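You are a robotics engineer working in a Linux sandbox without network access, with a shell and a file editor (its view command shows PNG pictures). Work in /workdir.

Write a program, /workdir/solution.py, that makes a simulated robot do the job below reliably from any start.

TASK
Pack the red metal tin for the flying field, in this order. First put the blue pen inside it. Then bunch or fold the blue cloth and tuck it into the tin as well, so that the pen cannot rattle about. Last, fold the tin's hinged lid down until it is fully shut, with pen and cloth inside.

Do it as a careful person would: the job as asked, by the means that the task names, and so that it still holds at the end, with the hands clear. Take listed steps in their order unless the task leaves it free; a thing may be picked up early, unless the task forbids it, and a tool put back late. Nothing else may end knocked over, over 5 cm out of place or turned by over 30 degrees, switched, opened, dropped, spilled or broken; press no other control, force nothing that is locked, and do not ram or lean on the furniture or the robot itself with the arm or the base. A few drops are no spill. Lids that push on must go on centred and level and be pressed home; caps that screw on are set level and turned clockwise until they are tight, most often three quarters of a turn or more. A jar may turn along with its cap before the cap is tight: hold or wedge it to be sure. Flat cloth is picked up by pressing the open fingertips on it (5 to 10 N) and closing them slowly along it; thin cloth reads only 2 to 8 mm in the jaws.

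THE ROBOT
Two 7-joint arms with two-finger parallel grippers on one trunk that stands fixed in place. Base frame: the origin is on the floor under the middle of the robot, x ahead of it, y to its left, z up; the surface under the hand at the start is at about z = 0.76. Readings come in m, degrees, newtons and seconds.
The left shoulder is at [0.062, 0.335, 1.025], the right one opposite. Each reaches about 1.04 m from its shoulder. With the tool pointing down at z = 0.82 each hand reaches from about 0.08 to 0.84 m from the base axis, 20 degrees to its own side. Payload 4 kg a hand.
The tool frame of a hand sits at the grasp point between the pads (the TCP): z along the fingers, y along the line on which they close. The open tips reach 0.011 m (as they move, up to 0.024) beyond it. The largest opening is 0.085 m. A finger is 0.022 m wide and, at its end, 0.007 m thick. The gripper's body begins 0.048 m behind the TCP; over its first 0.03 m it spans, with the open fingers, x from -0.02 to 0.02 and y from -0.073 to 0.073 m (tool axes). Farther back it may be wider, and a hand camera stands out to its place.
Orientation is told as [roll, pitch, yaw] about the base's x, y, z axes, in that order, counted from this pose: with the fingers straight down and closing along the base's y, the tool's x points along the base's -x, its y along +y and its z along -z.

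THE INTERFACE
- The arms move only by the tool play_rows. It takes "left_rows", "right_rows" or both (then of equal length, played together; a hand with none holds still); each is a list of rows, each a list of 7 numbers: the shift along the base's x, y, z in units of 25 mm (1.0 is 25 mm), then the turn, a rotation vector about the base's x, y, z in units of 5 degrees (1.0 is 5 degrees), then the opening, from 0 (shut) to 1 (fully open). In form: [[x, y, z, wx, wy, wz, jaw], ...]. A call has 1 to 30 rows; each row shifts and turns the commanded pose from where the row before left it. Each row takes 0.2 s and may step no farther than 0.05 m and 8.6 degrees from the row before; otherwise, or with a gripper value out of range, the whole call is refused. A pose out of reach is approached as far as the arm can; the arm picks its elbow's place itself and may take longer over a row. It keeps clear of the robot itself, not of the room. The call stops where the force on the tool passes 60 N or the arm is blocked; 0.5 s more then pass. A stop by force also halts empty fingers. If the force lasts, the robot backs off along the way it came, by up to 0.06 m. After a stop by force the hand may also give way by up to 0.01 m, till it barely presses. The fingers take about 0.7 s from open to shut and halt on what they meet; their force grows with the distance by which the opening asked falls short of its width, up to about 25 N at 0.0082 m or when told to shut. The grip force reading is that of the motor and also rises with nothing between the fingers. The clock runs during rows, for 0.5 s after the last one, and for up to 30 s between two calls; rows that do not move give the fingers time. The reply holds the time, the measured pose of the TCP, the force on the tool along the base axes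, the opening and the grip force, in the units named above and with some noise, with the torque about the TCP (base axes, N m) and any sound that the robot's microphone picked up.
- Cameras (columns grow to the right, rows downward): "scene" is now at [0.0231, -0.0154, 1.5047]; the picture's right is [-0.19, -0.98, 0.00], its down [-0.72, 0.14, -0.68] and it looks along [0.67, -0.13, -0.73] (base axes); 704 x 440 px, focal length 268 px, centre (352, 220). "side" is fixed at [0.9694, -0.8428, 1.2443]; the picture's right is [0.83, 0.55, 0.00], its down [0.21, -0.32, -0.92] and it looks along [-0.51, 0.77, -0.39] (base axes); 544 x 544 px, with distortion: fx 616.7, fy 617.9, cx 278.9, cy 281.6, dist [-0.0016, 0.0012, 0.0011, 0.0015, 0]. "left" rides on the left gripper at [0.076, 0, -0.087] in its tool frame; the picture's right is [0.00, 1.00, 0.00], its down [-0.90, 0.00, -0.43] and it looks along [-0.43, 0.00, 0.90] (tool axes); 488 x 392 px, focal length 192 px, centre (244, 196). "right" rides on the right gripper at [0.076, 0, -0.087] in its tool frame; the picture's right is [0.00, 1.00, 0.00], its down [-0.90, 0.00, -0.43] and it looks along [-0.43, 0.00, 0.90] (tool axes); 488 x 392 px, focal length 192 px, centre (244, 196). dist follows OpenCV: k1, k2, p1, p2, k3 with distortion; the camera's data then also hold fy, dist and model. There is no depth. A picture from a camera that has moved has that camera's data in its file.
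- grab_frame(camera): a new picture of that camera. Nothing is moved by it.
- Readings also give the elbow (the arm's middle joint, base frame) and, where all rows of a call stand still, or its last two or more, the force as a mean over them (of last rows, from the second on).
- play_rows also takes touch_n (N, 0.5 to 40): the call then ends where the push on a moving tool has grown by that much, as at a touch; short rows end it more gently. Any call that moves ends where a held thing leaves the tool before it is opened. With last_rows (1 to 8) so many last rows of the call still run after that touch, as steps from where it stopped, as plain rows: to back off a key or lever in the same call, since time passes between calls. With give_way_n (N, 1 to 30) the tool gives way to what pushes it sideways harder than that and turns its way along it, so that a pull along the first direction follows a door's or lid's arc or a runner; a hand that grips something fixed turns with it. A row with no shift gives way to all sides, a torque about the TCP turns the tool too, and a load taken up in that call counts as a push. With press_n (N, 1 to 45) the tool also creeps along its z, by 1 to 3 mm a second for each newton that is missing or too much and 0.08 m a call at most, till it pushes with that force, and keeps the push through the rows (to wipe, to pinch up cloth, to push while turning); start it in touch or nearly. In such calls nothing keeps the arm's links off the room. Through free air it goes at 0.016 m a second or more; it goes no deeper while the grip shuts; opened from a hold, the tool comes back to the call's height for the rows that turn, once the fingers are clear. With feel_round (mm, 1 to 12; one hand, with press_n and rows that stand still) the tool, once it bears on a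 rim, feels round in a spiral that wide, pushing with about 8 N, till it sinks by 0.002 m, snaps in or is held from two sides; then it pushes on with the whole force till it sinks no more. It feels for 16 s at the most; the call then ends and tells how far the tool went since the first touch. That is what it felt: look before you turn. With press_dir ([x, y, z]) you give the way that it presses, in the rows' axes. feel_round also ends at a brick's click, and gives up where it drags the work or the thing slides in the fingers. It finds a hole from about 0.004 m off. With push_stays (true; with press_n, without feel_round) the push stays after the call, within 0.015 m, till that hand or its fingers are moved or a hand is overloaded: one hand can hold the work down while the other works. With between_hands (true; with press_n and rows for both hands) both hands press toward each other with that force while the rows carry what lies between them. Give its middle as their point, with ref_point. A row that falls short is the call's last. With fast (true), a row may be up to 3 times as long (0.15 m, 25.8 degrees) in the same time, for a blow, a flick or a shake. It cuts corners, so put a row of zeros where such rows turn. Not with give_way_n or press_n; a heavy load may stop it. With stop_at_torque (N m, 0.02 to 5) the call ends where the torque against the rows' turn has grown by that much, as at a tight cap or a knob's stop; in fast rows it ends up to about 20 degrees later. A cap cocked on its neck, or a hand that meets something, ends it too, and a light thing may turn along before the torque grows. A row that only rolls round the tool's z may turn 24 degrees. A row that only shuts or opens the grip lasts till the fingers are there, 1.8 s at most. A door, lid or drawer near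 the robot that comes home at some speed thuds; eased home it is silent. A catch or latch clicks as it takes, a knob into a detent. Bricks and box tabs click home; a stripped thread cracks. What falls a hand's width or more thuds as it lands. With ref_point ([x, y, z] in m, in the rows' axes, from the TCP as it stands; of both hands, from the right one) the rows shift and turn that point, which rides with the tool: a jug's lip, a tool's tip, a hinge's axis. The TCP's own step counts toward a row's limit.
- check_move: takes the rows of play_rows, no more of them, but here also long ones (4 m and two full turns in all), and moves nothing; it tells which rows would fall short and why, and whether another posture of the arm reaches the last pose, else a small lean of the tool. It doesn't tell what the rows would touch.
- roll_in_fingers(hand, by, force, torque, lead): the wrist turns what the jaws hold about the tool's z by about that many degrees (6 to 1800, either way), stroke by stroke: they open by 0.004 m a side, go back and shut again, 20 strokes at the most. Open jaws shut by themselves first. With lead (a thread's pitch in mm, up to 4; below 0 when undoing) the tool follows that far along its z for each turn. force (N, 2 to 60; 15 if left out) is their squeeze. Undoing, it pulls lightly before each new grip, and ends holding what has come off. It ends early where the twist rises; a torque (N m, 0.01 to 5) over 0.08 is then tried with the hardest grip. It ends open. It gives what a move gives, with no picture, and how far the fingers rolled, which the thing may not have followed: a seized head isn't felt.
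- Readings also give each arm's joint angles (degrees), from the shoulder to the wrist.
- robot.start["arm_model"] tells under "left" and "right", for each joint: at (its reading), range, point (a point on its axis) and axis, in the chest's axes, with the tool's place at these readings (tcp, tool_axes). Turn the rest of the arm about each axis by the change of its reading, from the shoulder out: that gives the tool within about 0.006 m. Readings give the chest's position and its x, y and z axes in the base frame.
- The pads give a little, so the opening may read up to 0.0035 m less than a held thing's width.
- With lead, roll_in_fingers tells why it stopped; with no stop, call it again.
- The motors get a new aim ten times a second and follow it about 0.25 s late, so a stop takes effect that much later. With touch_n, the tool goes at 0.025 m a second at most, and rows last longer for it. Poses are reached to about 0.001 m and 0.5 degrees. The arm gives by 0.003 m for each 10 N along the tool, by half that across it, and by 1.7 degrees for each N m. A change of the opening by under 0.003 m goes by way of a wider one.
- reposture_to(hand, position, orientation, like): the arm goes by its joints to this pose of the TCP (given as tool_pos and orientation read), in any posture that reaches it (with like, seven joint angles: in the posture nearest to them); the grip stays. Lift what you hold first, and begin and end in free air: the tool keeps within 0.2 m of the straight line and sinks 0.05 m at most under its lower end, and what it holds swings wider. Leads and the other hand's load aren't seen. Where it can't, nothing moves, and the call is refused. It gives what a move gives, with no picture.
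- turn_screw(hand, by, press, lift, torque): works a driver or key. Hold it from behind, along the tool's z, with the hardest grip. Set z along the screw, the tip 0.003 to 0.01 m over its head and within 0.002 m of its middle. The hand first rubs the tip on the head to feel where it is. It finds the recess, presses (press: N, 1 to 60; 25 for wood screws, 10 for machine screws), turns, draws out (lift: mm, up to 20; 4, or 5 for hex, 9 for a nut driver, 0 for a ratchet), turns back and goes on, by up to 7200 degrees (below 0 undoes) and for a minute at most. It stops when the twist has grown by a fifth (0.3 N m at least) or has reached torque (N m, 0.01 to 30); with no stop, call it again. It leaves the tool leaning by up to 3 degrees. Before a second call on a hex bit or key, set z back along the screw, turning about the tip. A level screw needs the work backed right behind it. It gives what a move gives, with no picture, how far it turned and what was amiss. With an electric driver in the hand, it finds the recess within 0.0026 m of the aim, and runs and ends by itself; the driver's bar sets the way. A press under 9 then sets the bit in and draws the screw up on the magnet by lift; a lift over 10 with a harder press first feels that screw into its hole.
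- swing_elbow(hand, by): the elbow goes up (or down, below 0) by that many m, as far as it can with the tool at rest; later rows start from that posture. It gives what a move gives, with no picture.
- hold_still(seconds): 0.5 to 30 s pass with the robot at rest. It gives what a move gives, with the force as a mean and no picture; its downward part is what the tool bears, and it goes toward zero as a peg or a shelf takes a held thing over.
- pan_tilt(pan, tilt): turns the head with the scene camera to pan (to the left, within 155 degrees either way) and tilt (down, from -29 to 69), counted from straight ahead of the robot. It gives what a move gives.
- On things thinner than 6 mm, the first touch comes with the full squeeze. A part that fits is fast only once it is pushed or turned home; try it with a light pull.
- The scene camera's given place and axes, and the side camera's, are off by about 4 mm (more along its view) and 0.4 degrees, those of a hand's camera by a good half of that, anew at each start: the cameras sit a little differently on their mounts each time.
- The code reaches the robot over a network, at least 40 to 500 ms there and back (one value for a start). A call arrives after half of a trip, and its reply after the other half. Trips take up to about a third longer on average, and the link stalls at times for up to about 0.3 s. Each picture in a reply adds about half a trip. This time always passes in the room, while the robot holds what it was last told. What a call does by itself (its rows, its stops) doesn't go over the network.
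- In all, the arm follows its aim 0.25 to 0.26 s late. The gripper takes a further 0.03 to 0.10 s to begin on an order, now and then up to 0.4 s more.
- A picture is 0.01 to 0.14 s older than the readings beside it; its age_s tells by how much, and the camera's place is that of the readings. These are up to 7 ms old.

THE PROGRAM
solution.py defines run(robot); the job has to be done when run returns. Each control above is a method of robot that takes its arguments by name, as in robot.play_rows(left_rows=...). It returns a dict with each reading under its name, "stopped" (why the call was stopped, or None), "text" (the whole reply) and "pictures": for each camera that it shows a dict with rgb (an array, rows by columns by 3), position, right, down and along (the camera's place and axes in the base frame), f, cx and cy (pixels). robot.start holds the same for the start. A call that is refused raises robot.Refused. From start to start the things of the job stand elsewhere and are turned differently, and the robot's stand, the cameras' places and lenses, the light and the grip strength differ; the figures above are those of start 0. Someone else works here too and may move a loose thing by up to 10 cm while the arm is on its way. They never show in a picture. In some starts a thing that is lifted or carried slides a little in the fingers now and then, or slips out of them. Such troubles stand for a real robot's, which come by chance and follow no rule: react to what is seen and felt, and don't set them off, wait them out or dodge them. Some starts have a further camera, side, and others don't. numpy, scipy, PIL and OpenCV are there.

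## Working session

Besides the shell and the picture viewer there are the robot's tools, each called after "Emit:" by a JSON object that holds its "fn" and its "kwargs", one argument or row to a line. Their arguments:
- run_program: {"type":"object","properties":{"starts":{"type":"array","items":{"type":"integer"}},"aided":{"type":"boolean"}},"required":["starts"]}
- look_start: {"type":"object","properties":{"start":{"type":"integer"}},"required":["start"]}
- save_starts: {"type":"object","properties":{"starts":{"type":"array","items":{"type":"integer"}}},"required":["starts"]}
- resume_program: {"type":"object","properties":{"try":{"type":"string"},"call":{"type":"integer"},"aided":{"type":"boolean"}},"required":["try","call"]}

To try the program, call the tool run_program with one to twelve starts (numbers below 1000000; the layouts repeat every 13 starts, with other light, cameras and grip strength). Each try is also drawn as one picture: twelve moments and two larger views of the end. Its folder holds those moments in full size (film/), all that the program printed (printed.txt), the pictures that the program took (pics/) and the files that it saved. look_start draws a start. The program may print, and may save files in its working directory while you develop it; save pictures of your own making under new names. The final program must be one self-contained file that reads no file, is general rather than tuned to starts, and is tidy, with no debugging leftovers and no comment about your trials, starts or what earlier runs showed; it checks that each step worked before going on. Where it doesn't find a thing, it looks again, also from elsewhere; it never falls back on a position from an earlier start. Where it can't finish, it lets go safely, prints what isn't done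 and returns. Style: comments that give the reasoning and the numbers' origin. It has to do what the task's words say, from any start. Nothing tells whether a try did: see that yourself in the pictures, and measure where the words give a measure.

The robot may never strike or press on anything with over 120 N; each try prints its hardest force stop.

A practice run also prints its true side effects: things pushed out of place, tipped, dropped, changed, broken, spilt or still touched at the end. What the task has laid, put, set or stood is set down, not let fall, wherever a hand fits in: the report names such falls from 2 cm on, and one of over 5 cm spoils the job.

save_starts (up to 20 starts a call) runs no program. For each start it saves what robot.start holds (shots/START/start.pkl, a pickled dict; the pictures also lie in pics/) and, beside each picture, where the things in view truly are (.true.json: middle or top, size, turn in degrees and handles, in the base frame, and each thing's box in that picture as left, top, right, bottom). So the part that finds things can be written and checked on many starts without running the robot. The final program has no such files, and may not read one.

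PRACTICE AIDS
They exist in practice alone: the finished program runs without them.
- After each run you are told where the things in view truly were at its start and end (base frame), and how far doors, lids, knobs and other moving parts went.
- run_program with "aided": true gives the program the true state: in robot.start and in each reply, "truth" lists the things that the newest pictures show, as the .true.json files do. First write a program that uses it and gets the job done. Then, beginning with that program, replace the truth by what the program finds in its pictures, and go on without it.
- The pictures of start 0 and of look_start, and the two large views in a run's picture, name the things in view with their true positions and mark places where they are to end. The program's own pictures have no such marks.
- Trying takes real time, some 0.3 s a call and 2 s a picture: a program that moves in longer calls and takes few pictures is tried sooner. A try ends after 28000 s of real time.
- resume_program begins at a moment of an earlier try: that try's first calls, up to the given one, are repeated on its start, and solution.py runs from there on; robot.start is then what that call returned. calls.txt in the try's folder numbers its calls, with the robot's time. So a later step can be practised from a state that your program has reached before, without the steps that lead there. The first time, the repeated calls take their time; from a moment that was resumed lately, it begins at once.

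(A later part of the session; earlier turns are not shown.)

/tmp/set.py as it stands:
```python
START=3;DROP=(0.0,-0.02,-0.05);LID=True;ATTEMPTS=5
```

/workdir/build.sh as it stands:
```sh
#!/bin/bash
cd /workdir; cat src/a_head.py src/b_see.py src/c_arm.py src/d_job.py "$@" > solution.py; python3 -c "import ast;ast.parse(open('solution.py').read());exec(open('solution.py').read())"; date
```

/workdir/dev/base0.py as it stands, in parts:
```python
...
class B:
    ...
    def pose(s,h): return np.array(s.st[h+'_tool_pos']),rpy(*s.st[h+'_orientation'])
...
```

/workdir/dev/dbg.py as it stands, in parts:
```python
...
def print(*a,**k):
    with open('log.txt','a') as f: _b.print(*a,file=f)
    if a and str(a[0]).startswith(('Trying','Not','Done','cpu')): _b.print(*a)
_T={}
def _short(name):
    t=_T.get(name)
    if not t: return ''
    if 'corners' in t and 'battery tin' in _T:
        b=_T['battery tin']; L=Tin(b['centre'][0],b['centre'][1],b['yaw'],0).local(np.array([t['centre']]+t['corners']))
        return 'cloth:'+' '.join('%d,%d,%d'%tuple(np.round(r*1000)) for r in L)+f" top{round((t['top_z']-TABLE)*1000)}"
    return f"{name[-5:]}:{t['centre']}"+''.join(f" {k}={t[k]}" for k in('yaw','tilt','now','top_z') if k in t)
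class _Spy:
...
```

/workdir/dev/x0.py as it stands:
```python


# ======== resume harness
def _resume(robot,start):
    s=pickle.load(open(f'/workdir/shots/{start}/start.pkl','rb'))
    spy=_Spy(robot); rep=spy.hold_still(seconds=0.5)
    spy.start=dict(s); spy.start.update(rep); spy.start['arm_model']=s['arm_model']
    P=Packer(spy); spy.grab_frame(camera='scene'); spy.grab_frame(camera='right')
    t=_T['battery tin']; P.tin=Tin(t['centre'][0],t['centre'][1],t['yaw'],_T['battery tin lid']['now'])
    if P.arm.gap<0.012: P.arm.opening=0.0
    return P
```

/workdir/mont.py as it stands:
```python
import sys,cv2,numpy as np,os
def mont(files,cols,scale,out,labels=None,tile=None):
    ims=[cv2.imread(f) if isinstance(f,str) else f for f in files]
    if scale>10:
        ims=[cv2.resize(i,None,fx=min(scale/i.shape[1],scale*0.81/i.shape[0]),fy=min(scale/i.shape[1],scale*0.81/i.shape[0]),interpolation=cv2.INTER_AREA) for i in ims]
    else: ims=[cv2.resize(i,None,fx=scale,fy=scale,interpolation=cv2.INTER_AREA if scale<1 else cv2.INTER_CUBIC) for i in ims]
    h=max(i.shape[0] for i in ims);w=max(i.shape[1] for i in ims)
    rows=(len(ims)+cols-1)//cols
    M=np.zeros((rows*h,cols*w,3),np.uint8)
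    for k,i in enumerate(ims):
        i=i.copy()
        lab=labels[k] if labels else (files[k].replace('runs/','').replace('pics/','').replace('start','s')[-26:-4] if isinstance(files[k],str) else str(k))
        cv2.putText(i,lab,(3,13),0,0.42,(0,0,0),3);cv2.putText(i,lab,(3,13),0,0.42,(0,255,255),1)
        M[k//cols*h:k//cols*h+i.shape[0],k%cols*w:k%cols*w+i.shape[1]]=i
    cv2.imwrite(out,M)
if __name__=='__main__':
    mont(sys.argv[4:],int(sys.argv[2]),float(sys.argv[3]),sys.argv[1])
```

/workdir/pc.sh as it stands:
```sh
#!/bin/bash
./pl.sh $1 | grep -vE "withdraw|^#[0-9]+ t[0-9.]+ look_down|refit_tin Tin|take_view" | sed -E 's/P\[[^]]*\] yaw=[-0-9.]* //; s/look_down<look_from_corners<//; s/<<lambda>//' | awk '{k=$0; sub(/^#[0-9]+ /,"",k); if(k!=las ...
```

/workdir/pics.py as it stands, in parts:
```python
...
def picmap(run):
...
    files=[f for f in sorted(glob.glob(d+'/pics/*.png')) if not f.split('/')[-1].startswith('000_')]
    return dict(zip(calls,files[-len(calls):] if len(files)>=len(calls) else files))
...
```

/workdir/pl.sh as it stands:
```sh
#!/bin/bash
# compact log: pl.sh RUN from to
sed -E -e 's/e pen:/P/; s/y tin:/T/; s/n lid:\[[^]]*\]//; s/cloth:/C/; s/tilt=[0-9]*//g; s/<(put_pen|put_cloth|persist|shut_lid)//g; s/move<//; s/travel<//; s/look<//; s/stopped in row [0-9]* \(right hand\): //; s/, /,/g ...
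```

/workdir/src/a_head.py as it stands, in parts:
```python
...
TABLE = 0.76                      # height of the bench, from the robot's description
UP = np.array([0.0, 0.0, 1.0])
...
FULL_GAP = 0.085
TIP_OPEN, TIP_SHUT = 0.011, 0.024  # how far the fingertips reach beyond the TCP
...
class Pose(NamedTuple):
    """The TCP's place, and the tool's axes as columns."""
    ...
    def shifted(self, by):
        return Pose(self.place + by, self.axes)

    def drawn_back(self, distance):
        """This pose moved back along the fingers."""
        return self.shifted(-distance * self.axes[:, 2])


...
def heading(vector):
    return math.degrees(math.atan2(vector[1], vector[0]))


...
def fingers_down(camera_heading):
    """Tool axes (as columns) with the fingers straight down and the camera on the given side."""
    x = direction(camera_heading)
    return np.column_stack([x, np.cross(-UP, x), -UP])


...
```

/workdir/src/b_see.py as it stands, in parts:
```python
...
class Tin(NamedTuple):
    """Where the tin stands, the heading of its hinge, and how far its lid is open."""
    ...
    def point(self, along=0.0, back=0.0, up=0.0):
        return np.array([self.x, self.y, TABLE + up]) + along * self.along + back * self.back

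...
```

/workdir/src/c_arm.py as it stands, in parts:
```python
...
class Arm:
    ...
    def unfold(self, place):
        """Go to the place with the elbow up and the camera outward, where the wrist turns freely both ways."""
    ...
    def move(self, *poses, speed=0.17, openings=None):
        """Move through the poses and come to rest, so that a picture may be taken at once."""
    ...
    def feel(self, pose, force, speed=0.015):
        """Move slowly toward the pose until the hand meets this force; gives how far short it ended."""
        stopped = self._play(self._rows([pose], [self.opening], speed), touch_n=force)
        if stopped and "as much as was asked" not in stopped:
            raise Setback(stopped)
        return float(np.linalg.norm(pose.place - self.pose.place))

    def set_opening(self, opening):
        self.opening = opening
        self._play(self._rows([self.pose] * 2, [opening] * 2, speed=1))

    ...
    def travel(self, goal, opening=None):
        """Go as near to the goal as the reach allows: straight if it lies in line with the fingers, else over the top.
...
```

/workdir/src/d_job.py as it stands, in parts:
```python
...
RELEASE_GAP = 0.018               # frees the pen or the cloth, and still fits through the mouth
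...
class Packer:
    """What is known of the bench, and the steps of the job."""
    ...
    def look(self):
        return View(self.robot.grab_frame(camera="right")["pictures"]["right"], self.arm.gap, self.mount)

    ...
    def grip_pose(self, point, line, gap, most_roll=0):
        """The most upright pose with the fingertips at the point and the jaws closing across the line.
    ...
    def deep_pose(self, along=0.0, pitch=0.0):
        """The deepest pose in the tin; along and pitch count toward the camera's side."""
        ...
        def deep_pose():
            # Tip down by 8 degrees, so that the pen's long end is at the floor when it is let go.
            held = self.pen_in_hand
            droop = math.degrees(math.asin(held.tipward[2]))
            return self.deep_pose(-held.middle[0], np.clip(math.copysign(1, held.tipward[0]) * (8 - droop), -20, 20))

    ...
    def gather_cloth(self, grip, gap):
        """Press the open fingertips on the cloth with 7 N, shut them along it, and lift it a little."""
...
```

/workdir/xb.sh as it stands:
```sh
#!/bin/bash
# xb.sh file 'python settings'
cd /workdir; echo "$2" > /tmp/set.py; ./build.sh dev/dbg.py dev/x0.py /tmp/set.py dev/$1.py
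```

```bash
cd /workdir && ./pc.sh 016_start8 38 200 | grep -v "pens\|gather_cloth<\|set_opening"
```

```text
#36 pick_cloth T[0.394,-0.187,0.793] yaw=82.0 now=102.0 C-237,-41,1 -320,-124,1 -136,-98,1 -157,44,1 -341,18,1 top3
 => cloth_in Cloth([ 0.403 -0.426 0.76 ],88,L0.193,A0.0266,True)
#45 t113.8 set_into_tin r [0.4003,-0.1907,0.9067] [-12,0,-98] F [-0.7,0.3,-0.5] g 0.0027 40 
#46 set_into_tin T[0.394,-0.187,0.793] yaw=82.0 now=102.0 C-2,6,103 63,-21,78 65,32,98 -54,50,95 -45,-25,58 top141
#47 t117.9 feel<set_into_tin r [0.3857,-0.1889,0.8284] [-12,0,-98] F [-0.4,-1.2,0.5] g 0.0027 41 
#48 t120.7 feel<set_into_tin r [0.3795,-0.1877,0.8009] [-12,0,-98] F [2.2,-0.6,1.4] g 0.0027 41 
 => on_rim 0 
 => share 0.47
 => pen_shows_in_tin False
#55 t136.5 swing_lid r [0.3098,-0.1763,1.0117] [5,0,-99] F [-0.8,0.4,-0.3] g 0.0301 0 
#56 swing_lid T[0.391,-0.188,0.793] yaw=81.0 now=102.0 C-3,20,28 90,-14,5 78,42,20 -85,36,55 -76,-1,16 top68
#57 t140.3 feel<swing_lid r [0.315,-0.1788,0.9414] [5,0,-99] F [1.0,-0.8,0.0] g 0.0301 0 
#58 t147.0 swing_lid r [0.4369,-0.1976,0.8699] [-28,0,-99] F [-0.6,0.1,0.0] g 0.0343 0 
#59 t148.7 swing_lid r [0.4395,-0.1981,0.8601] [-30,0,-99] F [1.5,-0.4,0.8] g 0.0367 1 
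#60 t153.3 swing_lid r [0.44,-0.1975,0.8378] [-35,0,-99] F [-0.2,-0.2,1.7] g 0.0431 1 
#62 t156.5 swing_lid r [0.4734,-0.204,0.8879] [-35,0,-99] F [0.0,0.0,0.3] g 0.0634 0 
#64 t161.0 press_lid r [0.4071,-0.191,0.8802] [0,0,-99] F [0.4,0.4,-0.2] g 0.0 29 
#65 t163.9 feel<press_lid r [0.4076,-0.1931,0.8539] [0,0,-99] F [-0.1,-0.6,1.8] g 0.0 30 TOUCH thud
#71 t177.9 swing_lid r [0.4842,-0.2035,0.9033] [-33,0,-99] F [0.0,0.6,-0.7] g 0.0506 0 
#72 swing_lid T[0.39,-0.187,0.793] yaw=81.0 now=3.4 C-4,18,27 90,-14,5 77,42,20 -85,34,54 -78,-1,12 top67
#73 t181.6 feel<swing_lid r [0.4473,-0.1979,0.8443] [-33,0,-99] F [-0.9,-1.1,0.3] g 0.0506 0 
#74 t188.3 swing_lid r [0.3464,-0.1834,0.9476] [-2,0,-99] F [0.1,0.2,0.5] g 0.0196 0 
#75 t189.5 swing_lid r [0.3359,-0.1812,0.948] [0,0,-99] F [-0.2,-1.3,-0.3] g 0.0186 0 
#76 t193.5 swing_lid r [0.3131,-0.1777,0.9449] [5,0,-98] F [-0.2,0.2,-0.9] g 0.0195 0 
#78 t196.8 swing_lid r [0.3083,-0.1771,1.0055] [5,0,-99] F [0.2,-0.5,0.5] g 0.0406 0 
 => on_rim 0 
 => share 0.48
 => pen_shows_in_tin False
#83 t208.6 swing_lid r [0.3176,-0.1778,1.0159] [4,0,-98] F [-0.7,0.9,0.5] g 0.0295 0 
#84 swing_lid T[0.389,-0.187,0.793] yaw=81.0 now=99.4 C-4,18,28 90,-14,5 77,42,20 -85,33,54 -78,-2,12 top68
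#85 t212.3 feel<swing_lid r [0.3218,-0.1774,0.9454] [4,0,-98] F [0.2,-1.1,0.2] g 0.0295 0 
#86 t219.5 swing_lid r [0.4388,-0.195,0.8723] [-28,0,-99] F [2.2,-0.6,-0.1] g 0.0345 1 
#87 t221.3 swing_lid r [0.4409,-0.1947,0.8619] [-30,0,-99] F [1.3,1.0,-0.2] g 0.0371 0 
#88 t225.3 swing_lid r [0.4409,-0.1953,0.8419] [-35,0,-99] F [0.3,-0.1,-0.3] g 0.0425 0 
#90 t228.6 swing_lid r [0.4746,-0.2012,0.8904] [-35,0,-99] F [-0.8,0.3,-1.3] g 0.0625 0 
#92 t233.1 press_lid r [0.4093,-0.1931,0.882] [0,0,-98] F [-0.3,-0.9,-0.3] g 0.0003 30 
#93 t236.1 feel<press_lid r [0.4092,-0.1908,0.8541] [0,0,-98] F [-0.7,-1.1,3.1] g 0.0003 31 TOUCH thud
#99 t250.3 swing_lid r [0.4814,-0.1999,0.9004] [-34,0,-99] F [-0.4,0.3,0.0] g 0.0512 0 
#100 swing_lid T[0.387,-0.187,0.793] yaw=81.0 now=2.2 C-4,18,27 90,-15,5 78,42,20 -85,32,53 -78,0,9 top67
#101 t254.0 feel<swing_lid r [0.4432,-0.1954,0.8425] [-34,0,-99] F [0.0,-0.6,-0.4] g 0.0512 0 
#102 t261.2 swing_lid r [0.3428,-0.1805,0.949] [-2,0,-99] F [0.2,0.7,0.4] g 0.0195 0 
#103 t262.4 swing_lid r [0.332,-0.1782,0.9493] [0,0,-99] F [0.2,0.5,0.8] g 0.0176 0 
#104 t266.5 swing_lid r [0.309,-0.1754,0.946] [5,0,-99] F [0.8,0.5,0.4] g 0.0194 0 
#106 t270.1 swing_lid r [0.3045,-0.1754,1.0061] [5,0,-99] F [-0.7,-0.6,-0.1] g 0.0402 0 
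 => on_rim 0 
 => share 0.48
 => pen_shows_in_tin False
#111 t282.0 swing_lid r [0.3118,-0.1755,1.0164] [4,0,-98] F [0.6,0.1,0.6] g 0.0297 0 
#112 swing_lid T[0.386,-0.187,0.793] yaw=81.0 now=100.0 C-4,18,27 90,-15,5 79,41,20 -85,33,52 -78,0,8 top68
#113 t285.7 feel<swing_lid r [0.3157,-0.1757,0.9458] [4,0,-98] F [-0.6,-0.8,0.5] g 0.0297 0 
#114 t292.9 swing_lid r [0.4328,-0.1937,0.8741] [-28,0,-98] F [1.7,0.0,0.6] g 0.0339 1 
#115 t294.7 swing_lid r [0.4348,-0.193,0.863] [-30,0,-98] F [1.8,0.4,0.4] g 0.0368 1 
#116 t298.8 swing_lid r [0.4364,-0.1943,0.8424] [-35,0,-99] F [0.7,0.0,-0.1] g 0.0427 0 
#118 t301.8 swing_lid r [0.4689,-0.1995,0.8918] [-35,0,-99] F [0.0,0.3,-0.1] g 0.0625 0 
#120 t306.1 press_lid r [0.4029,-0.1881,0.8837] [0,0,-99] F [0.6,-1.4,0.3] g 0.0 30 
#121 t309.3 feel<press_lid r [0.4041,-0.1883,0.8541] [0,0,-99] F [-0.4,-0.3,1.9] g 0.0 31 TOUCH thud
#127 t323.5 swing_lid r [0.4792,-0.2017,0.899] [-34,0,-98] F [-0.1,0.3,-0.6] g 0.0515 0 
#128 swing_lid T[0.384,-0.186,0.793] yaw=81.0 now=1.7 C-5,16,27 89,-15,5 78,41,20 -89,26,44 -79,0,6 top67
#129 t327.3 feel<swing_lid r [0.4407,-0.1954,0.8429] [-34,0,-98] F [0.2,0.0,0.7] g 0.0515 0 
#130 t333.9 swing_lid r [0.3424,-0.1815,0.9478] [-2,0,-98] F [0.6,0.2,-0.4] g 0.0195 0 
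#131 t335.1 swing_lid r [0.3302,-0.1792,0.9486] [0,0,-98] F [-0.3,-0.2,-1.2] g 0.0177 0 
#132 t339.2 swing_lid r [0.3073,-0.1757,0.9457] [4,0,-98] F [-0.2,-0.4,-0.4] g 0.02 0 
#134 t342.5 swing_lid r [0.302,-0.1752,1.0053] [5,0,-98] F [0.6,0.4,-0.1] g 0.0401 0 
 => on_rim 0 
 => share 0.48
 => pen_shows_in_tin False
#139 t354.3 swing_lid r [0.3097,-0.1764,1.0169] [3,0,-98] F [0.2,1.4,0.2] g 0.03 0 
#140 swing_lid T[0.383,-0.186,0.793] yaw=82.0 now=99.1 C-4,18,27 89,-16,5 78,40,21 -89,29,43 -78,1,6 top67
#141 t358.2 feel<swing_lid r [0.3136,-0.177,0.9459] [3,0,-98] F [0.1,0.2,0.7] g 0.03 0 
#142 t364.8 swing_lid r [0.4308,-0.1936,0.8729] [-28,0,-98] F [2.1,-1.1,-0.1] g 0.0353 0 
#143 t366.5 swing_lid r [0.4331,-0.194,0.863] [-30,0,-98] F [1.8,-0.4,-1.0] g 0.0366 2 
#144 t371.1 swing_lid r [0.4333,-0.1938,0.8427] [-35,0,-98] F [-0.4,-0.6,-0.5] g 0.0426 0 
#146 t374.6 swing_lid r [0.4664,-0.1992,0.8919] [-35,0,-98] F [-0.5,1.0,0.1] g 0.0626 0 
#148 t379.0 press_lid r [0.4014,-0.1898,0.8842] [0,0,-98] F [0.1,0.0,0.0] g 0.0 33 
#149 t382.2 feel<press_lid r [0.402,-0.1887,0.8541] [0,0,-98] F [-0.3,-0.6,1.8] g 0.0 31 TOUCH thud
#155 t396.4 swing_lid r [0.4792,-0.1997,0.9015] [-34,0,-98] F [0.7,-0.3,-0.1] g 0.0512 0 
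#156 swing_lid T[0.382,-0.186,0.793] yaw=82.0 now=2.6 C-3,15,24 89,-17,5 79,40,15 -90,27,44 -78,1,5 top67
#157 t400.1 feel<swing_lid r [0.4389,-0.1956,0.8427] [-34,0,-98] F [0.0,0.3,1.5] g 0.0512 0 
#158 t407.3 swing_lid r [0.3378,-0.1813,0.9472] [-2,0,-98] F [0.0,-0.2,0.2] g 0.0192 0 
#159 t408.5 swing_lid r [0.3267,-0.1794,0.9468] [0,0,-98] F [-0.8,0.4,0.1] g 0.0181 0 
#160 t412.5 swing_lid r [0.3046,-0.1758,0.9453] [4,0,-98] F [-0.4,-0.6,-0.2] g 0.019 0 
#162 t415.6 swing_lid r [0.2993,-0.1755,1.0045] [4,0,-98] F [0.5,-1.0,0.2] g 0.0405 0 
 => on_rim 0 
 => share 0.46
 => pen_shows_in_tin False
#167 t427.5 swing_lid r [0.3065,-0.1762,1.0148] [4,0,-98] F [-0.2,0.2,0.2] g 0.0293 0 
#168 swing_lid T[0.381,-0.186,0.793] yaw=82.0 now=99.6 C-3,16,24 89,-17,5 79,40,15 -89,28,43 -78,1,5 top68
#169 t431.1 feel<swing_lid r [0.3115,-0.1766,0.9442] [4,0,-98] F [0.1,-0.7,-0.6] g 0.0293 0 
#170 t438.4 swing_lid r [0.4288,-0.1938,0.8728] [-28,0,-98] F [1.8,-0.3,-0.4] g 0.0345 1 
#171 t440.1 swing_lid r [0.4313,-0.1943,0.8622] [-30,0,-98] F [1.4,-0.4,0.0] g 0.037 1 
#172 t444.2 swing_lid r [0.4324,-0.1934,0.8411] [-35,0,-98] F [0.7,1.1,0.5] g 0.0429 0 
#174 t447.5 swing_lid r [0.4666,-0.1993,0.8899] [-35,0,-98] F [-1.0,-0.2,0.0] g 0.0628 0 
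#176 t452.0 press_lid r [0.3994,-0.1891,0.8829] [0,0,-98] F [-0.4,0.7,-0.4] g 0.0 30 
#177 t455.1 feel<press_lid r [0.4,-0.1887,0.8535] [0,0,-98] F [0.8,-0.6,0.4] g 0.0 31 TOUCH thud
 => on_rim 0 
Done: the pen and the cloth are in the tin,and its lid is shut.
#183 t465.9 clear_hands r [0.3561,-0.0602,1.1127] [0,-11,172] F [1.0,0.4,1.2] g 0.0259 0 
cpu 4.998109403000001
```

```bash
cd /workdir && for r in 016_start0 016_start4 016_start5 016_start6 016_start7 016_start8 009_start2 009_start3 009_start10 009_start11 008_start1; do echo == $r; grep -E "pic right .*(set_into_tin<put_cloth|swing_lid|put_cloth)" runs/$r/log.txt | grep -v "find_cloth\|pick_cloth" | sed -E 's/ pic right [a-z_<>]* / /; s/e pen.*cloth:/C /' | awk '{k=$0; sub(/^#[0-9]+ /,"",k); if(k!=last) print; last=k}' | head -4; done; cat pics.py
```

```text
== 016_start0
#47 C -3,-32,187 73,-60,182 45,12,150 -84,-23,157 -55,-79,173 top219
#49 C -2,-18,109 72,-45,103 46,28,71 -81,-18,77 -55,-61,95 top141
#55 C 0,0,17 88,41,4 -94,38,3 -69,-33,9 75,-38,18 top61
== 016_start4
#39 C 0,-28,181 -72,-1,167 -60,-59,165 54,-69,162 39,17,143 top219
#41 C -2,-12,101 -75,13,86 -59,-44,84 54,-53,83 37,34,63 top140
#47 C -1,6,14 -94,37,3 -88,-35,3 76,-42,3 83,43,10 top35
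== 016_start5
#46 C 1,-13,182 -41,-34,141 68,-44,162 65,13,171 -61,30,176 top219
#48 C 2,1,104 -41,-20,63 69,-30,83 66,27,92 -58,44,98 top141
#54 C 4,16,29 -68,-5,6 81,-23,11 87,39,21 -77,34,55 top68
== 016_start6
#47 C -2,-22,180 -69,3,167 -34,-73,148 65,-32,155 49,7,154 top216
#49 C -3,-8,102 -70,17,88 -35,-60,70 64,-19,77 47,21,76 top138
#55 C -2,6,17 -85,19,11 -61,-35,39 59,-25,19 67,31,6 top47
== 016_start7
#47 C 0,-18,182 64,-55,164 43,34,152 -84,-4,180 -59,-36,151 top218
#49 C 0,-3,105 64,-41,88 49,41,77 -74,23,93 -80,-2,93 top140
#55 C 4,11,20 68,-43,3 66,51,66 -86,43,4 -86,-7,18 top68
== 016_start8
#44 C -1,-12,183 63,-40,158 66,15,177 -51,34,175 -46,-41,138 top221
#46 C -2,6,103 63,-21,78 65,32,98 -54,50,95 -45,-25,58 top141
#52 C -3,20,28 90,-14,5 78,42,20 -85,36,55 -76,-1,16 top68
#72 C -4,18,27 90,-14,5 77,42,20 -85,34,54 -78,-1,12 top67
== 009_start2
#43 C [0.458, 0.058, 0.942] top_z=0.978
#45 C [0.455, 0.043, 0.863] top_z=0.899
#51 C [0.448, 0.03, 0.781] top_z=0.828
== 009_start3
#43 C [0.357, 0.061, 0.942] top_z=0.977
#45 C [0.364, 0.048, 0.864] top_z=0.898
#51 C [0.376, 0.034, 0.775] top_z=0.795
== 009_start10
#43 C [0.453, 0.101, 0.943] top_z=0.98
#45 C [0.46, 0.089, 0.865] top_z=0.901
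#51 C [0.468, 0.079, 0.78] top_z=0.806
== 009_start11
#38 C [0.401, 0.065, 0.943] top_z=0.976
#40 C [0.409, 0.08, 0.865] top_z=0.898
#46 C [0.422, 0.092, 0.779] top_z=0.8
== 008_start1
"""pics.py RUNPREFIX out cols tile n1 n2 ... : montage of pictures by the log's call numbers"""
import sys,glob,re
from mont import mont
def picmap(run):
    d=(glob.glob(f'runs/{run}') or glob.glob(f'runs/{run}*'))[0]
    calls=[int(m.group(1)) for m in re.finditer(r'^#(\d+) pic',open(d+'/log.txt').read(),re.M)]
    files=[f for f in sorted(glob.glob(d+'/pics/*.png')) if not f.split('/')[-1].startswith('000_')]
    return dict(zip(calls,files[-len(calls):] if len(files)>=len(calls) else files))
if __name__=='__main__':
    m=picmap(sys.argv[1]); ns=[int(x) for x in sys.argv[5:]]
    mont([m[n] for n in ns],int(sys.argv[3]),float(sys.argv[4]),sys.argv[2],labels=[f'#{n}' for n in ns])grep: runs/008_start1/log.txt: No such file or directory
```

```bash
cd /workdir && cat > mp.py <<'E'
"""mp.py out cols tile run:call[:crop] ..."""
import sys
from pics import picmap
from mont import mont
fs=[];ls=[]
for a in sys.argv[4:]:
    r,n=a.split(':'); m=picmap(r)
    for k in n.split(','): fs.append(m[int(k)]); ls.append(r+'#'+k)
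mont(fs,int(sys.argv[2]),float(sys.argv[3]),sys.argv[1],labels=ls)
E
cat mont.py; python3 mp.py /tmp/a.png 4 400 016_start8:44,46,52,54 016_start5:46,48,54,56 016_start4:39,41,47,49
```

```text
import sys,cv2,numpy as np,os
def mont(files,cols,scale,out,labels=None,tile=None):
    ims=[cv2.imread(f) if isinstance(f,str) else f for f in files]
    if scale>10:
        ims=[cv2.resize(i,None,fx=min(scale/i.shape[1],scale*0.81/i.shape[0]),fy=min(scale/i.shape[1],scale*0.81/i.shape[0]),interpolation=cv2.INTER_AREA) for i in ims]
    else: ims=[cv2.resize(i,None,fx=scale,fy=scale,interpolation=cv2.INTER_AREA if scale<1 else cv2.INTER_CUBIC) for i in ims]
    h=max(i.shape[0] for i in ims);w=max(i.shape[1] for i in ims)
    rows=(len(ims)+cols-1)//cols
    M=np.zeros((rows*h,cols*w,3),np.uint8)
    for k,i in enumerate(ims):
        i=i.copy()
        lab=labels[k] if labels else (files[k].replace('runs/','').replace('pics/','').replace('start','s')[-26:-4] if isinstance(files[k],str) else str(k))
        cv2.putText(i,lab,(3,13),0,0.42,(0,0,0),3);cv2.putText(i,lab,(3,13),0,0.42,(0,255,255),1)
        M[k//cols*h:k//cols*h+i.shape[0],k%cols*w:k%cols*w+i.shape[1]]=i
    cv2.imwrite(out,M)
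if __name__=='__main__':
    mont(sys.argv[4:],int(sys.argv[2]),float(sys.argv[3]),sys.argv[1])
```

View /tmp/a.png

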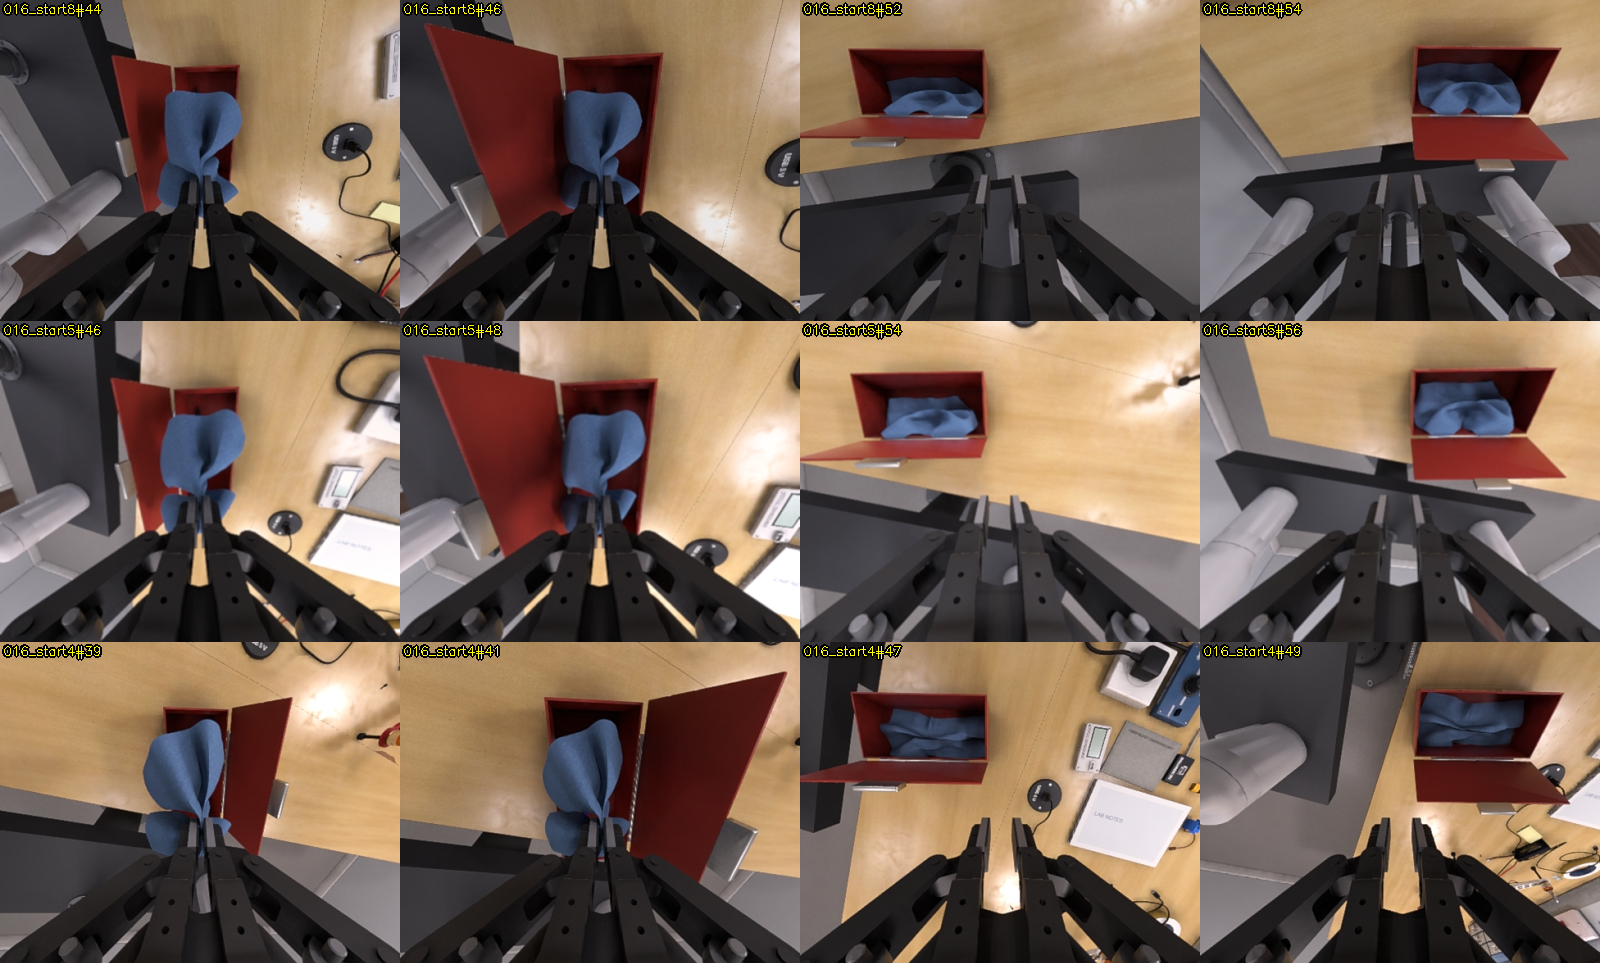

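```bash
cd /workdir && cat > dev/x2.py <<'E'
def run(robot):
    spy=_Spy(robot); P=Packer(spy); a=P.arm
    t=_T['battery tin']; P.tin=tin=Tin(t['centre'][0],t['centre'][1],t['yaw'],102.0)
    c=_T['lint-free cloth']; mid=np.array(c['centre']); mid[2]=TABLE
    co=np.array(c['corners']); e=[co[1]-co[0],co[2]-co[1]]; L=max(e,key=np.linalg.norm); L[2]=0; L/=np.linalg.norm(L)
    P.other_arm.unfold((0.33, 0.60, TABLE + 0.40)); a.unfold((0.42, -0.42, TABLE + 0.30))
    def pic(tag):
        P.look(); _b.print(tag,_short('lint-free cloth'))
    if not TURNED:
        g=P.grip_pose(mid,L,FULL_GAP)
        sign=np.sign(P.deep_pose().axes[:,1]@tin.back)
        g=g.shifted(sign*OFF*g.axes[:,1])
        P.gather_cloth(g,FULL_GAP); a.set_opening(0)
        d=P.deep_pose()
        a.travel(d.drawn_back(0.19).shifted(-FRONT*tin.back))
        a.move(d.drawn_back(0.11).shifted(-FRONT*tin.back),speed=0.09); pic('above')
        a.feel(d.drawn_back(0.03).shifted(-0.3*FRONT*tin.back),4,speed=0.025); a.feel(d,4); pic('deep')
        if SWEEP:
            h=a.pose
            a.move(h.shifted(SWEEP*tin.along),h.shifted(-SWEEP*tin.along),h,speed=0.04); pic('swept')
    else:
        g=P.grip_pose(mid,np.cross(UP,L),FULL_GAP)
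        P.gather_cloth(g,FULL_GAP); a.set_opening(0)
        ax=fingers_down(heading(-tin.back))
        d=Pose(tin.point(0,0,0.008+TIP_SHUT),ax)
        a.travel(d.drawn_back(0.19).shifted(-0.02*tin.back))
        a.move(d.drawn_back(0.11).shifted(-0.015*tin.back),speed=0.09); pic('above')
        a.feel(d.drawn_back(0.03).shifted(-0.01*tin.back),4,speed=0.025); a.feel(d.shifted(-0.005*tin.back),4); pic('deep')
    a.set_opening(RELEASE_GAP); pic('open')
    a.hang=0; a.travel(a.pose.drawn_back(0.19)); pic('out')
E
./xb.sh x2 'TURNED=False;OFF=0.012;FRONT=0.0;SWEEP=0'
```

```text
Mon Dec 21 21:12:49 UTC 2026
```

Emit:
{"fn": "run_program", "kwargs": {
  "starts": [5,8,7,4],
  "aided": true
}}

```text
start 5: the program ran to its end; ended at 70 s after 19 calls; force stops 0; side effects: none; picture: runs/017_start5/film.png
truly, at the start (base frame, m): blue pen middle [0.809, -0.301, 0.765], turned -163.0 degrees; battery tin middle [0.426, -0.068, 0.793], turned 104.0 degrees; lint-free cloth middle [0.402, -0.377, 0.761]; battery tin lid middle [0.366, -0.083, 0.878], turned to 102.0 degrees (shut 0.0, open 102.0); third propeller nut middle [0.578, -0.505, 0.869], turned -90.0 degrees; third motor middle [0.578, -0.505, 0.834], turned to 0.0 degrees (shut 0.0, open 360.0); bench scale tare button middle [0.566, 0.166, 0.779], slid to -0.0 (shut 0.0, open 0.002); usb supply plug middle [0.63, -0.19, 0.783], turned -90.0 degrees; servo tester mains plug middle [0.685, 0.06, 0.785], turned -90.0 degrees
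truly, at the end (base frame, m): blue pen middle [0.809, -0.301, 0.765], turned -163.0 degrees; battery tin middle [0.425, -0.068, 0.793], turned 104.0 degrees; lint-free cloth middle [0.424, -0.065, 0.775]; battery tin lid middle [0.365, -0.083, 0.878], turned to 102.0 degrees (shut 0.0, open 102.0); usb supply plug middle [0.63, -0.19, 0.783], turned -90.0 degrees; cell checker middle [0.675, -0.075, 0.77], turned -78.0 degrees; servo tester mains plug middle [0.685, 0.06, 0.785], turned -90.0 degrees; bench scale tare button middle [0.566, 0.166, 0.779], slid to -0.0 (shut 0.0, open 0.002); servo tester mains cord middle [0.644, 0.099, 0.77]; fireproof charging mat middle [0.775, -0.055, 0.762], turned -90.0 degrees; bench scale middle [0.645, 0.215, 0.769], turned -90.0 degrees; servo tester knob middle [0.78, 0.072, 0.786], turned to 90.0 degrees (shut 0.0, open 180.0); servo tester middle [0.78, 0.072, 0.771], turned -90.0 degrees; servo tester switch middle [0.775, 0.115, 0.791], turned to -22.0 degrees (shut -22.0, open 22.0); notebook cover middle [0.821, -0.187, 0.773], turned to -0.0 degrees (shut 0.0, open 180.0); white notebook middle [0.821, -0.187, 0.766], turned 4.0 degrees
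truly, parts that move: battery tin lid turns from 0 (shut) to 102 (open) degrees: 102 at the start, 102 to 102 on the way, 102 at the end; third motor turns from 0 (shut) to 360 (open) degrees: 0 at the start, 0 to 0 on the way, 0 at the end; bench scale tare button slides from 0 (shut) to 2 (open) mm: -0 at the start, -0 to -0 on the way, -0 at the end; servo tester knob turns from 0 (shut) to 180 (open) degrees: 90 at the start, 90 to 90 on the way, 90 at the end; servo tester switch turns from -22 (shut) to 22 (open) degrees: -22 at the start, -22 to -22 on the way, -22 at the end; notebook cover turns from 0 (shut) to 180 (open) degrees: -0 at the start, -0 to -0 on the way, -0 at the end; top drawer unit drawer slides from 0 (shut) to 455 (open) mm: 0 at the start, 0 to 0 on the way, 0 at the end
above cloth:4,-12,106 -73,-40,92 64,-40,85 79,24,99 -59,7,71 top144
deep cloth:3,2,17 -78,-14,4 64,-41,49 85,42,3 -81,40,3 top57
open cloth:3,0,16 -79,-15,4 71,-35,33 87,42,3 -82,38,3 top57
out cloth:3,0,15 -79,-14,4 70,-36,33 87,42,3 -82,38,3 top57

start 8: the program ran to its end; ended at 58 s after 19 calls; force stops 0; side effects: none; picture: runs/017_start8/film.png
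truly, at the start (base frame, m): blue pen middle [0.808, -0.351, 0.765], turned -163.0 degrees; battery tin middle [0.394, -0.187, 0.793], turned 82.0 degrees; lint-free cloth middle [0.402, -0.427, 0.761]; battery tin lid middle [0.333, -0.179, 0.878], turned to 102.0 degrees (shut 0.0, open 102.0); third propeller nut middle [0.578, -0.555, 0.869], turned -90.0 degrees; third motor middle [0.578, -0.555, 0.834], turned to 0.0 degrees (shut 0.0, open 360.0); radio module middle [0.669, -0.705, 0.844], turned -40.0 degrees; drone power socket middle [0.715, -0.612, 0.828], turned -6.0 degrees; yellow battery power plug middle [0.717, -0.591, 0.825], turned -6.0 degrees; gyro board middle [0.742, -0.667, 0.837], turned -40.0 degrees; drone return lead middle [0.722, -0.648, 0.806]; bench scale tare button middle [0.566, 0.116, 0.779], slid to -0.0 (shut 0.0, open 0.002); black battery lead middle [0.734, -0.531, 0.803]; fourth propeller nut middle [0.605, -0.872, 0.869], turned -90.0 degrees; red battery lead middle [0.74, -0.53, 0.809]; red drone lead middle [0.728, -0.649, 0.806]
truly, at the end (base frame, m): blue pen middle [0.808, -0.351, 0.765], turned -163.0 degrees; battery tin middle [0.394, -0.187, 0.793], turned 82.0 degrees; lint-free cloth middle [0.39, -0.189, 0.777]; battery tin lid middle [0.333, -0.179, 0.878], turned to 102.0 degrees (shut 0.0, open 102.0); usb supply plug middle [0.63, -0.24, 0.783], turned -90.0 degrees; cell checker middle [0.675, -0.125, 0.77], turned -78.0 degrees; servo tester mains plug middle [0.685, 0.01, 0.785], turned -90.0 degrees; servo tester mains cord middle [0.644, 0.049, 0.77]; bench scale tare button middle [0.566, 0.116, 0.779], slid to -0.0 (shut 0.0, open 0.002); third propeller nut middle [0.578, -0.555, 0.869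], turned -90.0 degrees; third motor middle [0.578, -0.555, 0.834], turned to 0.0 degrees (shut 0.0, open 360.0); fireproof charging mat middle [0.775, -0.105, 0.762], turned -90.0 degrees; yellow note pad middle [0.741, -0.396, 0.763], turned 73.0 degrees
truly, parts that move: battery tin lid turns from 0 (shut) to 102 (open) degrees: 102 at the start, 102 to 102 on the way, 102 at the end; third motor turns from 0 (shut) to 360 (open) degrees: 0 at the start, 0 to 0 on the way, 0 at the end; bench scale tare button slides from 0 (shut) to 2 (open) mm: -0 at the start, -0 to -0 on the way, -0 at the end; top drawer unit drawer slides from 0 (shut) to 455 (open) mm: 0 at the start, 0 to 0 on the way, 0 at the end; notebook cover turns from 0 (shut) to 180 (open) degrees: -0 at the start, -0 to -0 on the way, -0 at the end
above cloth:1,-12,109 -59,-37,101 66,-45,88 57,37,91 -71,1,89 top146
deep cloth:-1,5,18 67,-35,34 83,44,3 -84,21,3 -64,-16,17 top67
open cloth:-3,4,17 71,-32,7 86,43,3 -88,21,3 -71,-18,12 top63
out cloth:-3,4,17 71,-32,7 86,43,3 -88,21,3 -71,-18,12 top62

start 7: the program ran to its end; ended at 57 s after 18 calls; force stops 0; side effects: none; picture: runs/017_start7/film.png
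truly, at the start (base frame, m): blue pen middle [0.809, -0.351, 0.765], turned -163.0 degrees; battery tin middle [0.503, -0.16, 0.793], turned 49.0 degrees; lint-free cloth middle [0.402, -0.427, 0.761]; battery tin lid middle [0.456, -0.119, 0.878], turned to 102.0 degrees (shut 0.0, open 102.0); bench scale tare button middle [0.566, 0.116, 0.779], slid to -0.0 (shut 0.0, open 0.002); servo tester mains plug middle [0.685, 0.01, 0.785], turned -90.0 degrees; servo tester mains cord middle [0.644, 0.049, 0.77]; bench scale middle [0.645, 0.165, 0.769], turned -90.0 degrees; third propeller nut middle [0.578, -0.555, 0.869], turned -90.0 degrees; cell checker middle [0.675, -0.125, 0.77], turned -78.0 degrees; servo tester knob middle [0.78, 0.022, 0.786], turned to 90.0 degrees (shut 0.0, open 180.0); third motor middle [0.578, -0.555, 0.834], turned to 0.0 degrees (shut 0.0, open 360.0); servo tester middle [0.78, 0.022, 0.771], turned -90.0 degrees; usb supply plug middle [0.63, -0.24, 0.783], turned -90.0 degrees; fireproof charging mat middle [0.775, -0.105, 0.762], turned -90.0 degrees; balance board lead middle [0.863, -0.017, 0.764]
truly, at the end (base frame, m): blue pen middle [0.809, -0.351, 0.765], turned -163.0 degrees; battery tin middle [0.502, -0.16, 0.793], turned 49.0 degrees; lint-free cloth middle [0.499, -0.149, 0.776]; battery tin lid middle [0.456, -0.119, 0.878], turned to 102.0 degrees (shut 0.0, open 102.0); usb supply plug middle [0.63, -0.24, 0.783], turned -90.0 degrees; cell checker middle [0.675, -0.125, 0.77], turned -78.0 degrees; servo tester mains plug middle [0.685, 0.01, 0.785], turned -90.0 degrees; servo tester mains cord middle [0.644, 0.049, 0.77]; fireproof charging mat middle [0.775, -0.105, 0.762], turned -90.0 degrees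; bench scale tare button middle [0.566, 0.116, 0.779], slid to -0.0 (shut 0.0, open 0.002); notebook cover middle [0.821, -0.237, 0.773], turned to -0.0 degrees (shut 0.0, open 180.0); white notebook middle [0.821, -0.237, 0.766], turned 4.0 degrees; yellow note pad middle [0.741, -0.396, 0.763], turned 73.0 degrees; servo tester knob middle [0.78, 0.022, 0.786], turned to 90.0 degrees (shut 0.0, open 180.0); servo tester middle [0.78, 0.022, 0.771], turned -90.0 degrees; third propeller nut middle [0.578, -0.555, 0.869], turned -90.0 degrees
truly, parts that move: battery tin lid turns from 0 (shut) to 102 (open) degrees: 102 at the start, 102 to 102 on the way, 102 at the end; bench scale tare button slides from 0 (shut) to 2 (open) mm: -0 at the start, -0 to -0 on the way, -0 at the end; servo tester knob turns from 0 (shut) to 180 (open) degrees: 90 at the start, 90 to 90 on the way, 90 at the end; third motor turns from 0 (shut) to 360 (open) degrees: 0 at the start, 0 to 0 on the way, 0 at the end; notebook cover turns from 0 (shut) to 180 (open) degrees: -0 at the start, -0 to -0 on the way, -0 at the end; top drawer unit drawer slides from 0 (shut) to 455 (open) mm: 0 at the start, 0 to 0 on the way, 0 at the end
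above cloth:3,-5,109 56,-56,61 75,24,108 -68,17,92 -66,-16,100 top147
deep cloth:6,12,17 87,-42,3 83,37,8 -80,27,3 -68,-4,11 top64
open cloth:6,9,16 89,-43,4 89,36,8 -80,22,3 -71,-2,10 top61
out cloth:6,9,16 89,-43,4 89,36,8 -80,22,3 -71,-2,10 top61

start 4: the program ran to its end; ended at 54 s after 18 calls; force stops 0; side effects: none; picture: runs/017_start4/film.png
truly, at the start (base frame, m): blue pen middle [0.809, -0.301, 0.765], turned -163.0 degrees; battery tin middle [0.391, -0.152, 0.793], turned -161.0 degrees; lint-free cloth middle [0.402, -0.377, 0.761]; battery tin lid middle [0.411, -0.21, 0.878], turned to 102.0 degrees (shut 0.0, open 102.0); servo tester mains plug middle [0.685, 0.06, 0.785], turned -90.0 degrees; bench scale tare button middle [0.566, 0.166, 0.779], slid to -0.0 (shut 0.0, open 0.002); servo tester mains cord middle [0.644, 0.099, 0.77]; cell checker middle [0.675, -0.075, 0.77], turned -78.0 degrees; usb supply plug middle [0.63, -0.19, 0.783], turned -90.0 degrees; third propeller nut middle [0.578, -0.505, 0.869], turned -90.0 degrees; bench scale middle [0.645, 0.215, 0.769], turned -90.0 degrees; servo tester knob middle [0.78, 0.072, 0.786], turned to 90.0 degrees (shut 0.0, open 180.0); servo tester switch middle [0.775, 0.115, 0.791], turned to -22.0 degrees (shut -22.0, open 22.0); servo tester middle [0.78, 0.072, 0.771], turned -90.0 degrees; fireproof charging mat middle [0.775, -0.055, 0.762], turned -90.0 degrees; third motor middle [0.578, -0.505, 0.834], turned to 0.0 degrees (shut 0.0, open 360.0)
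truly, at the end (base frame, m): blue pen middle [0.809, -0.301, 0.765], turned -163.0 degrees; battery tin middle [0.391, -0.152, 0.793], turned -161.0 degrees; lint-free cloth middle [0.392, -0.159, 0.773]; battery tin lid middle [0.411, -0.21, 0.878], turned to 102.0 degrees (shut 0.0, open 102.0); usb supply plug middle [0.63, -0.19, 0.783], turned -90.0 degrees; cell checker middle [0.675, -0.075, 0.77], turned -78.0 degrees; bench scale tare button middle [0.566, 0.166, 0.779], slid to -0.0 (shut 0.0, open 0.002); servo tester mains plug middle [0.685, 0.06, 0.785], turned -90.0 degrees; servo tester mains cord middle [0.644, 0.099, 0.77]; third propeller nut middle [0.578, -0.505, 0.869], turned -90.0 degrees
truly, parts that move: battery tin lid turns from 0 (shut) to 102 (open) degrees: 102 at the start, 102 to 102 on the way, 102 at the end; bench scale tare button slides from 0 (shut) to 2 (open) mm: -0 at the start, -0 to -0 on the way, -0 at the end; servo tester knob turns from 0 (shut) to 180 (open) degrees: 90 at the start, 90 to 90 on the way, 90 at the end; servo tester switch turns from -22 (shut) to 22 (open) degrees: -22 at the start, -22 to -22 on the way, -22 at the end; third motor turns from 0 (shut) to 360 (open) degrees: 0 at the start, 0 to 0 on the way, 0 at the end; top drawer unit drawer slides from 0 (shut) to 455 (open) mm: 0 at the start, 0 to 0 on the way, 0 at the end; notebook cover turns from 0 (shut) to 180 (open) degrees: -0 at the start, -0 to -0 on the way, -0 at the end
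above cloth:2,-16,106 -56,9,84 -61,-37,90 64,-59,106 68,-19,80 top149
deep cloth:1,5,16 -91,30,3 -78,-8,9 79,-31,7 86,40,3 top42
open cloth:1,6,13 -93,29,3 -78,-9,12 80,-32,5 91,43,3 top37
out cloth:1,7,13 -93,29,3 -78,-9,12 80,-32,5 91,43,3 top37
```

```bash
cd /workdir; python3 mp.py /tmp/a.png 4 400 017_start8:11,14,16,18 017_start7:11,14,16,18 2>&1 | tail -1; grep pic runs/017_start8/log.txt | cut -c1-30; ./xb.sh x2 'TURNED=True'
```

```text
KeyError: 11
#12 pic right look<pic e pen:[
#15 pic right look<pic e pen:[
#17 pic right look<pic e pen:[
#19 pic right look<pic e pen:[
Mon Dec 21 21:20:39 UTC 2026
```

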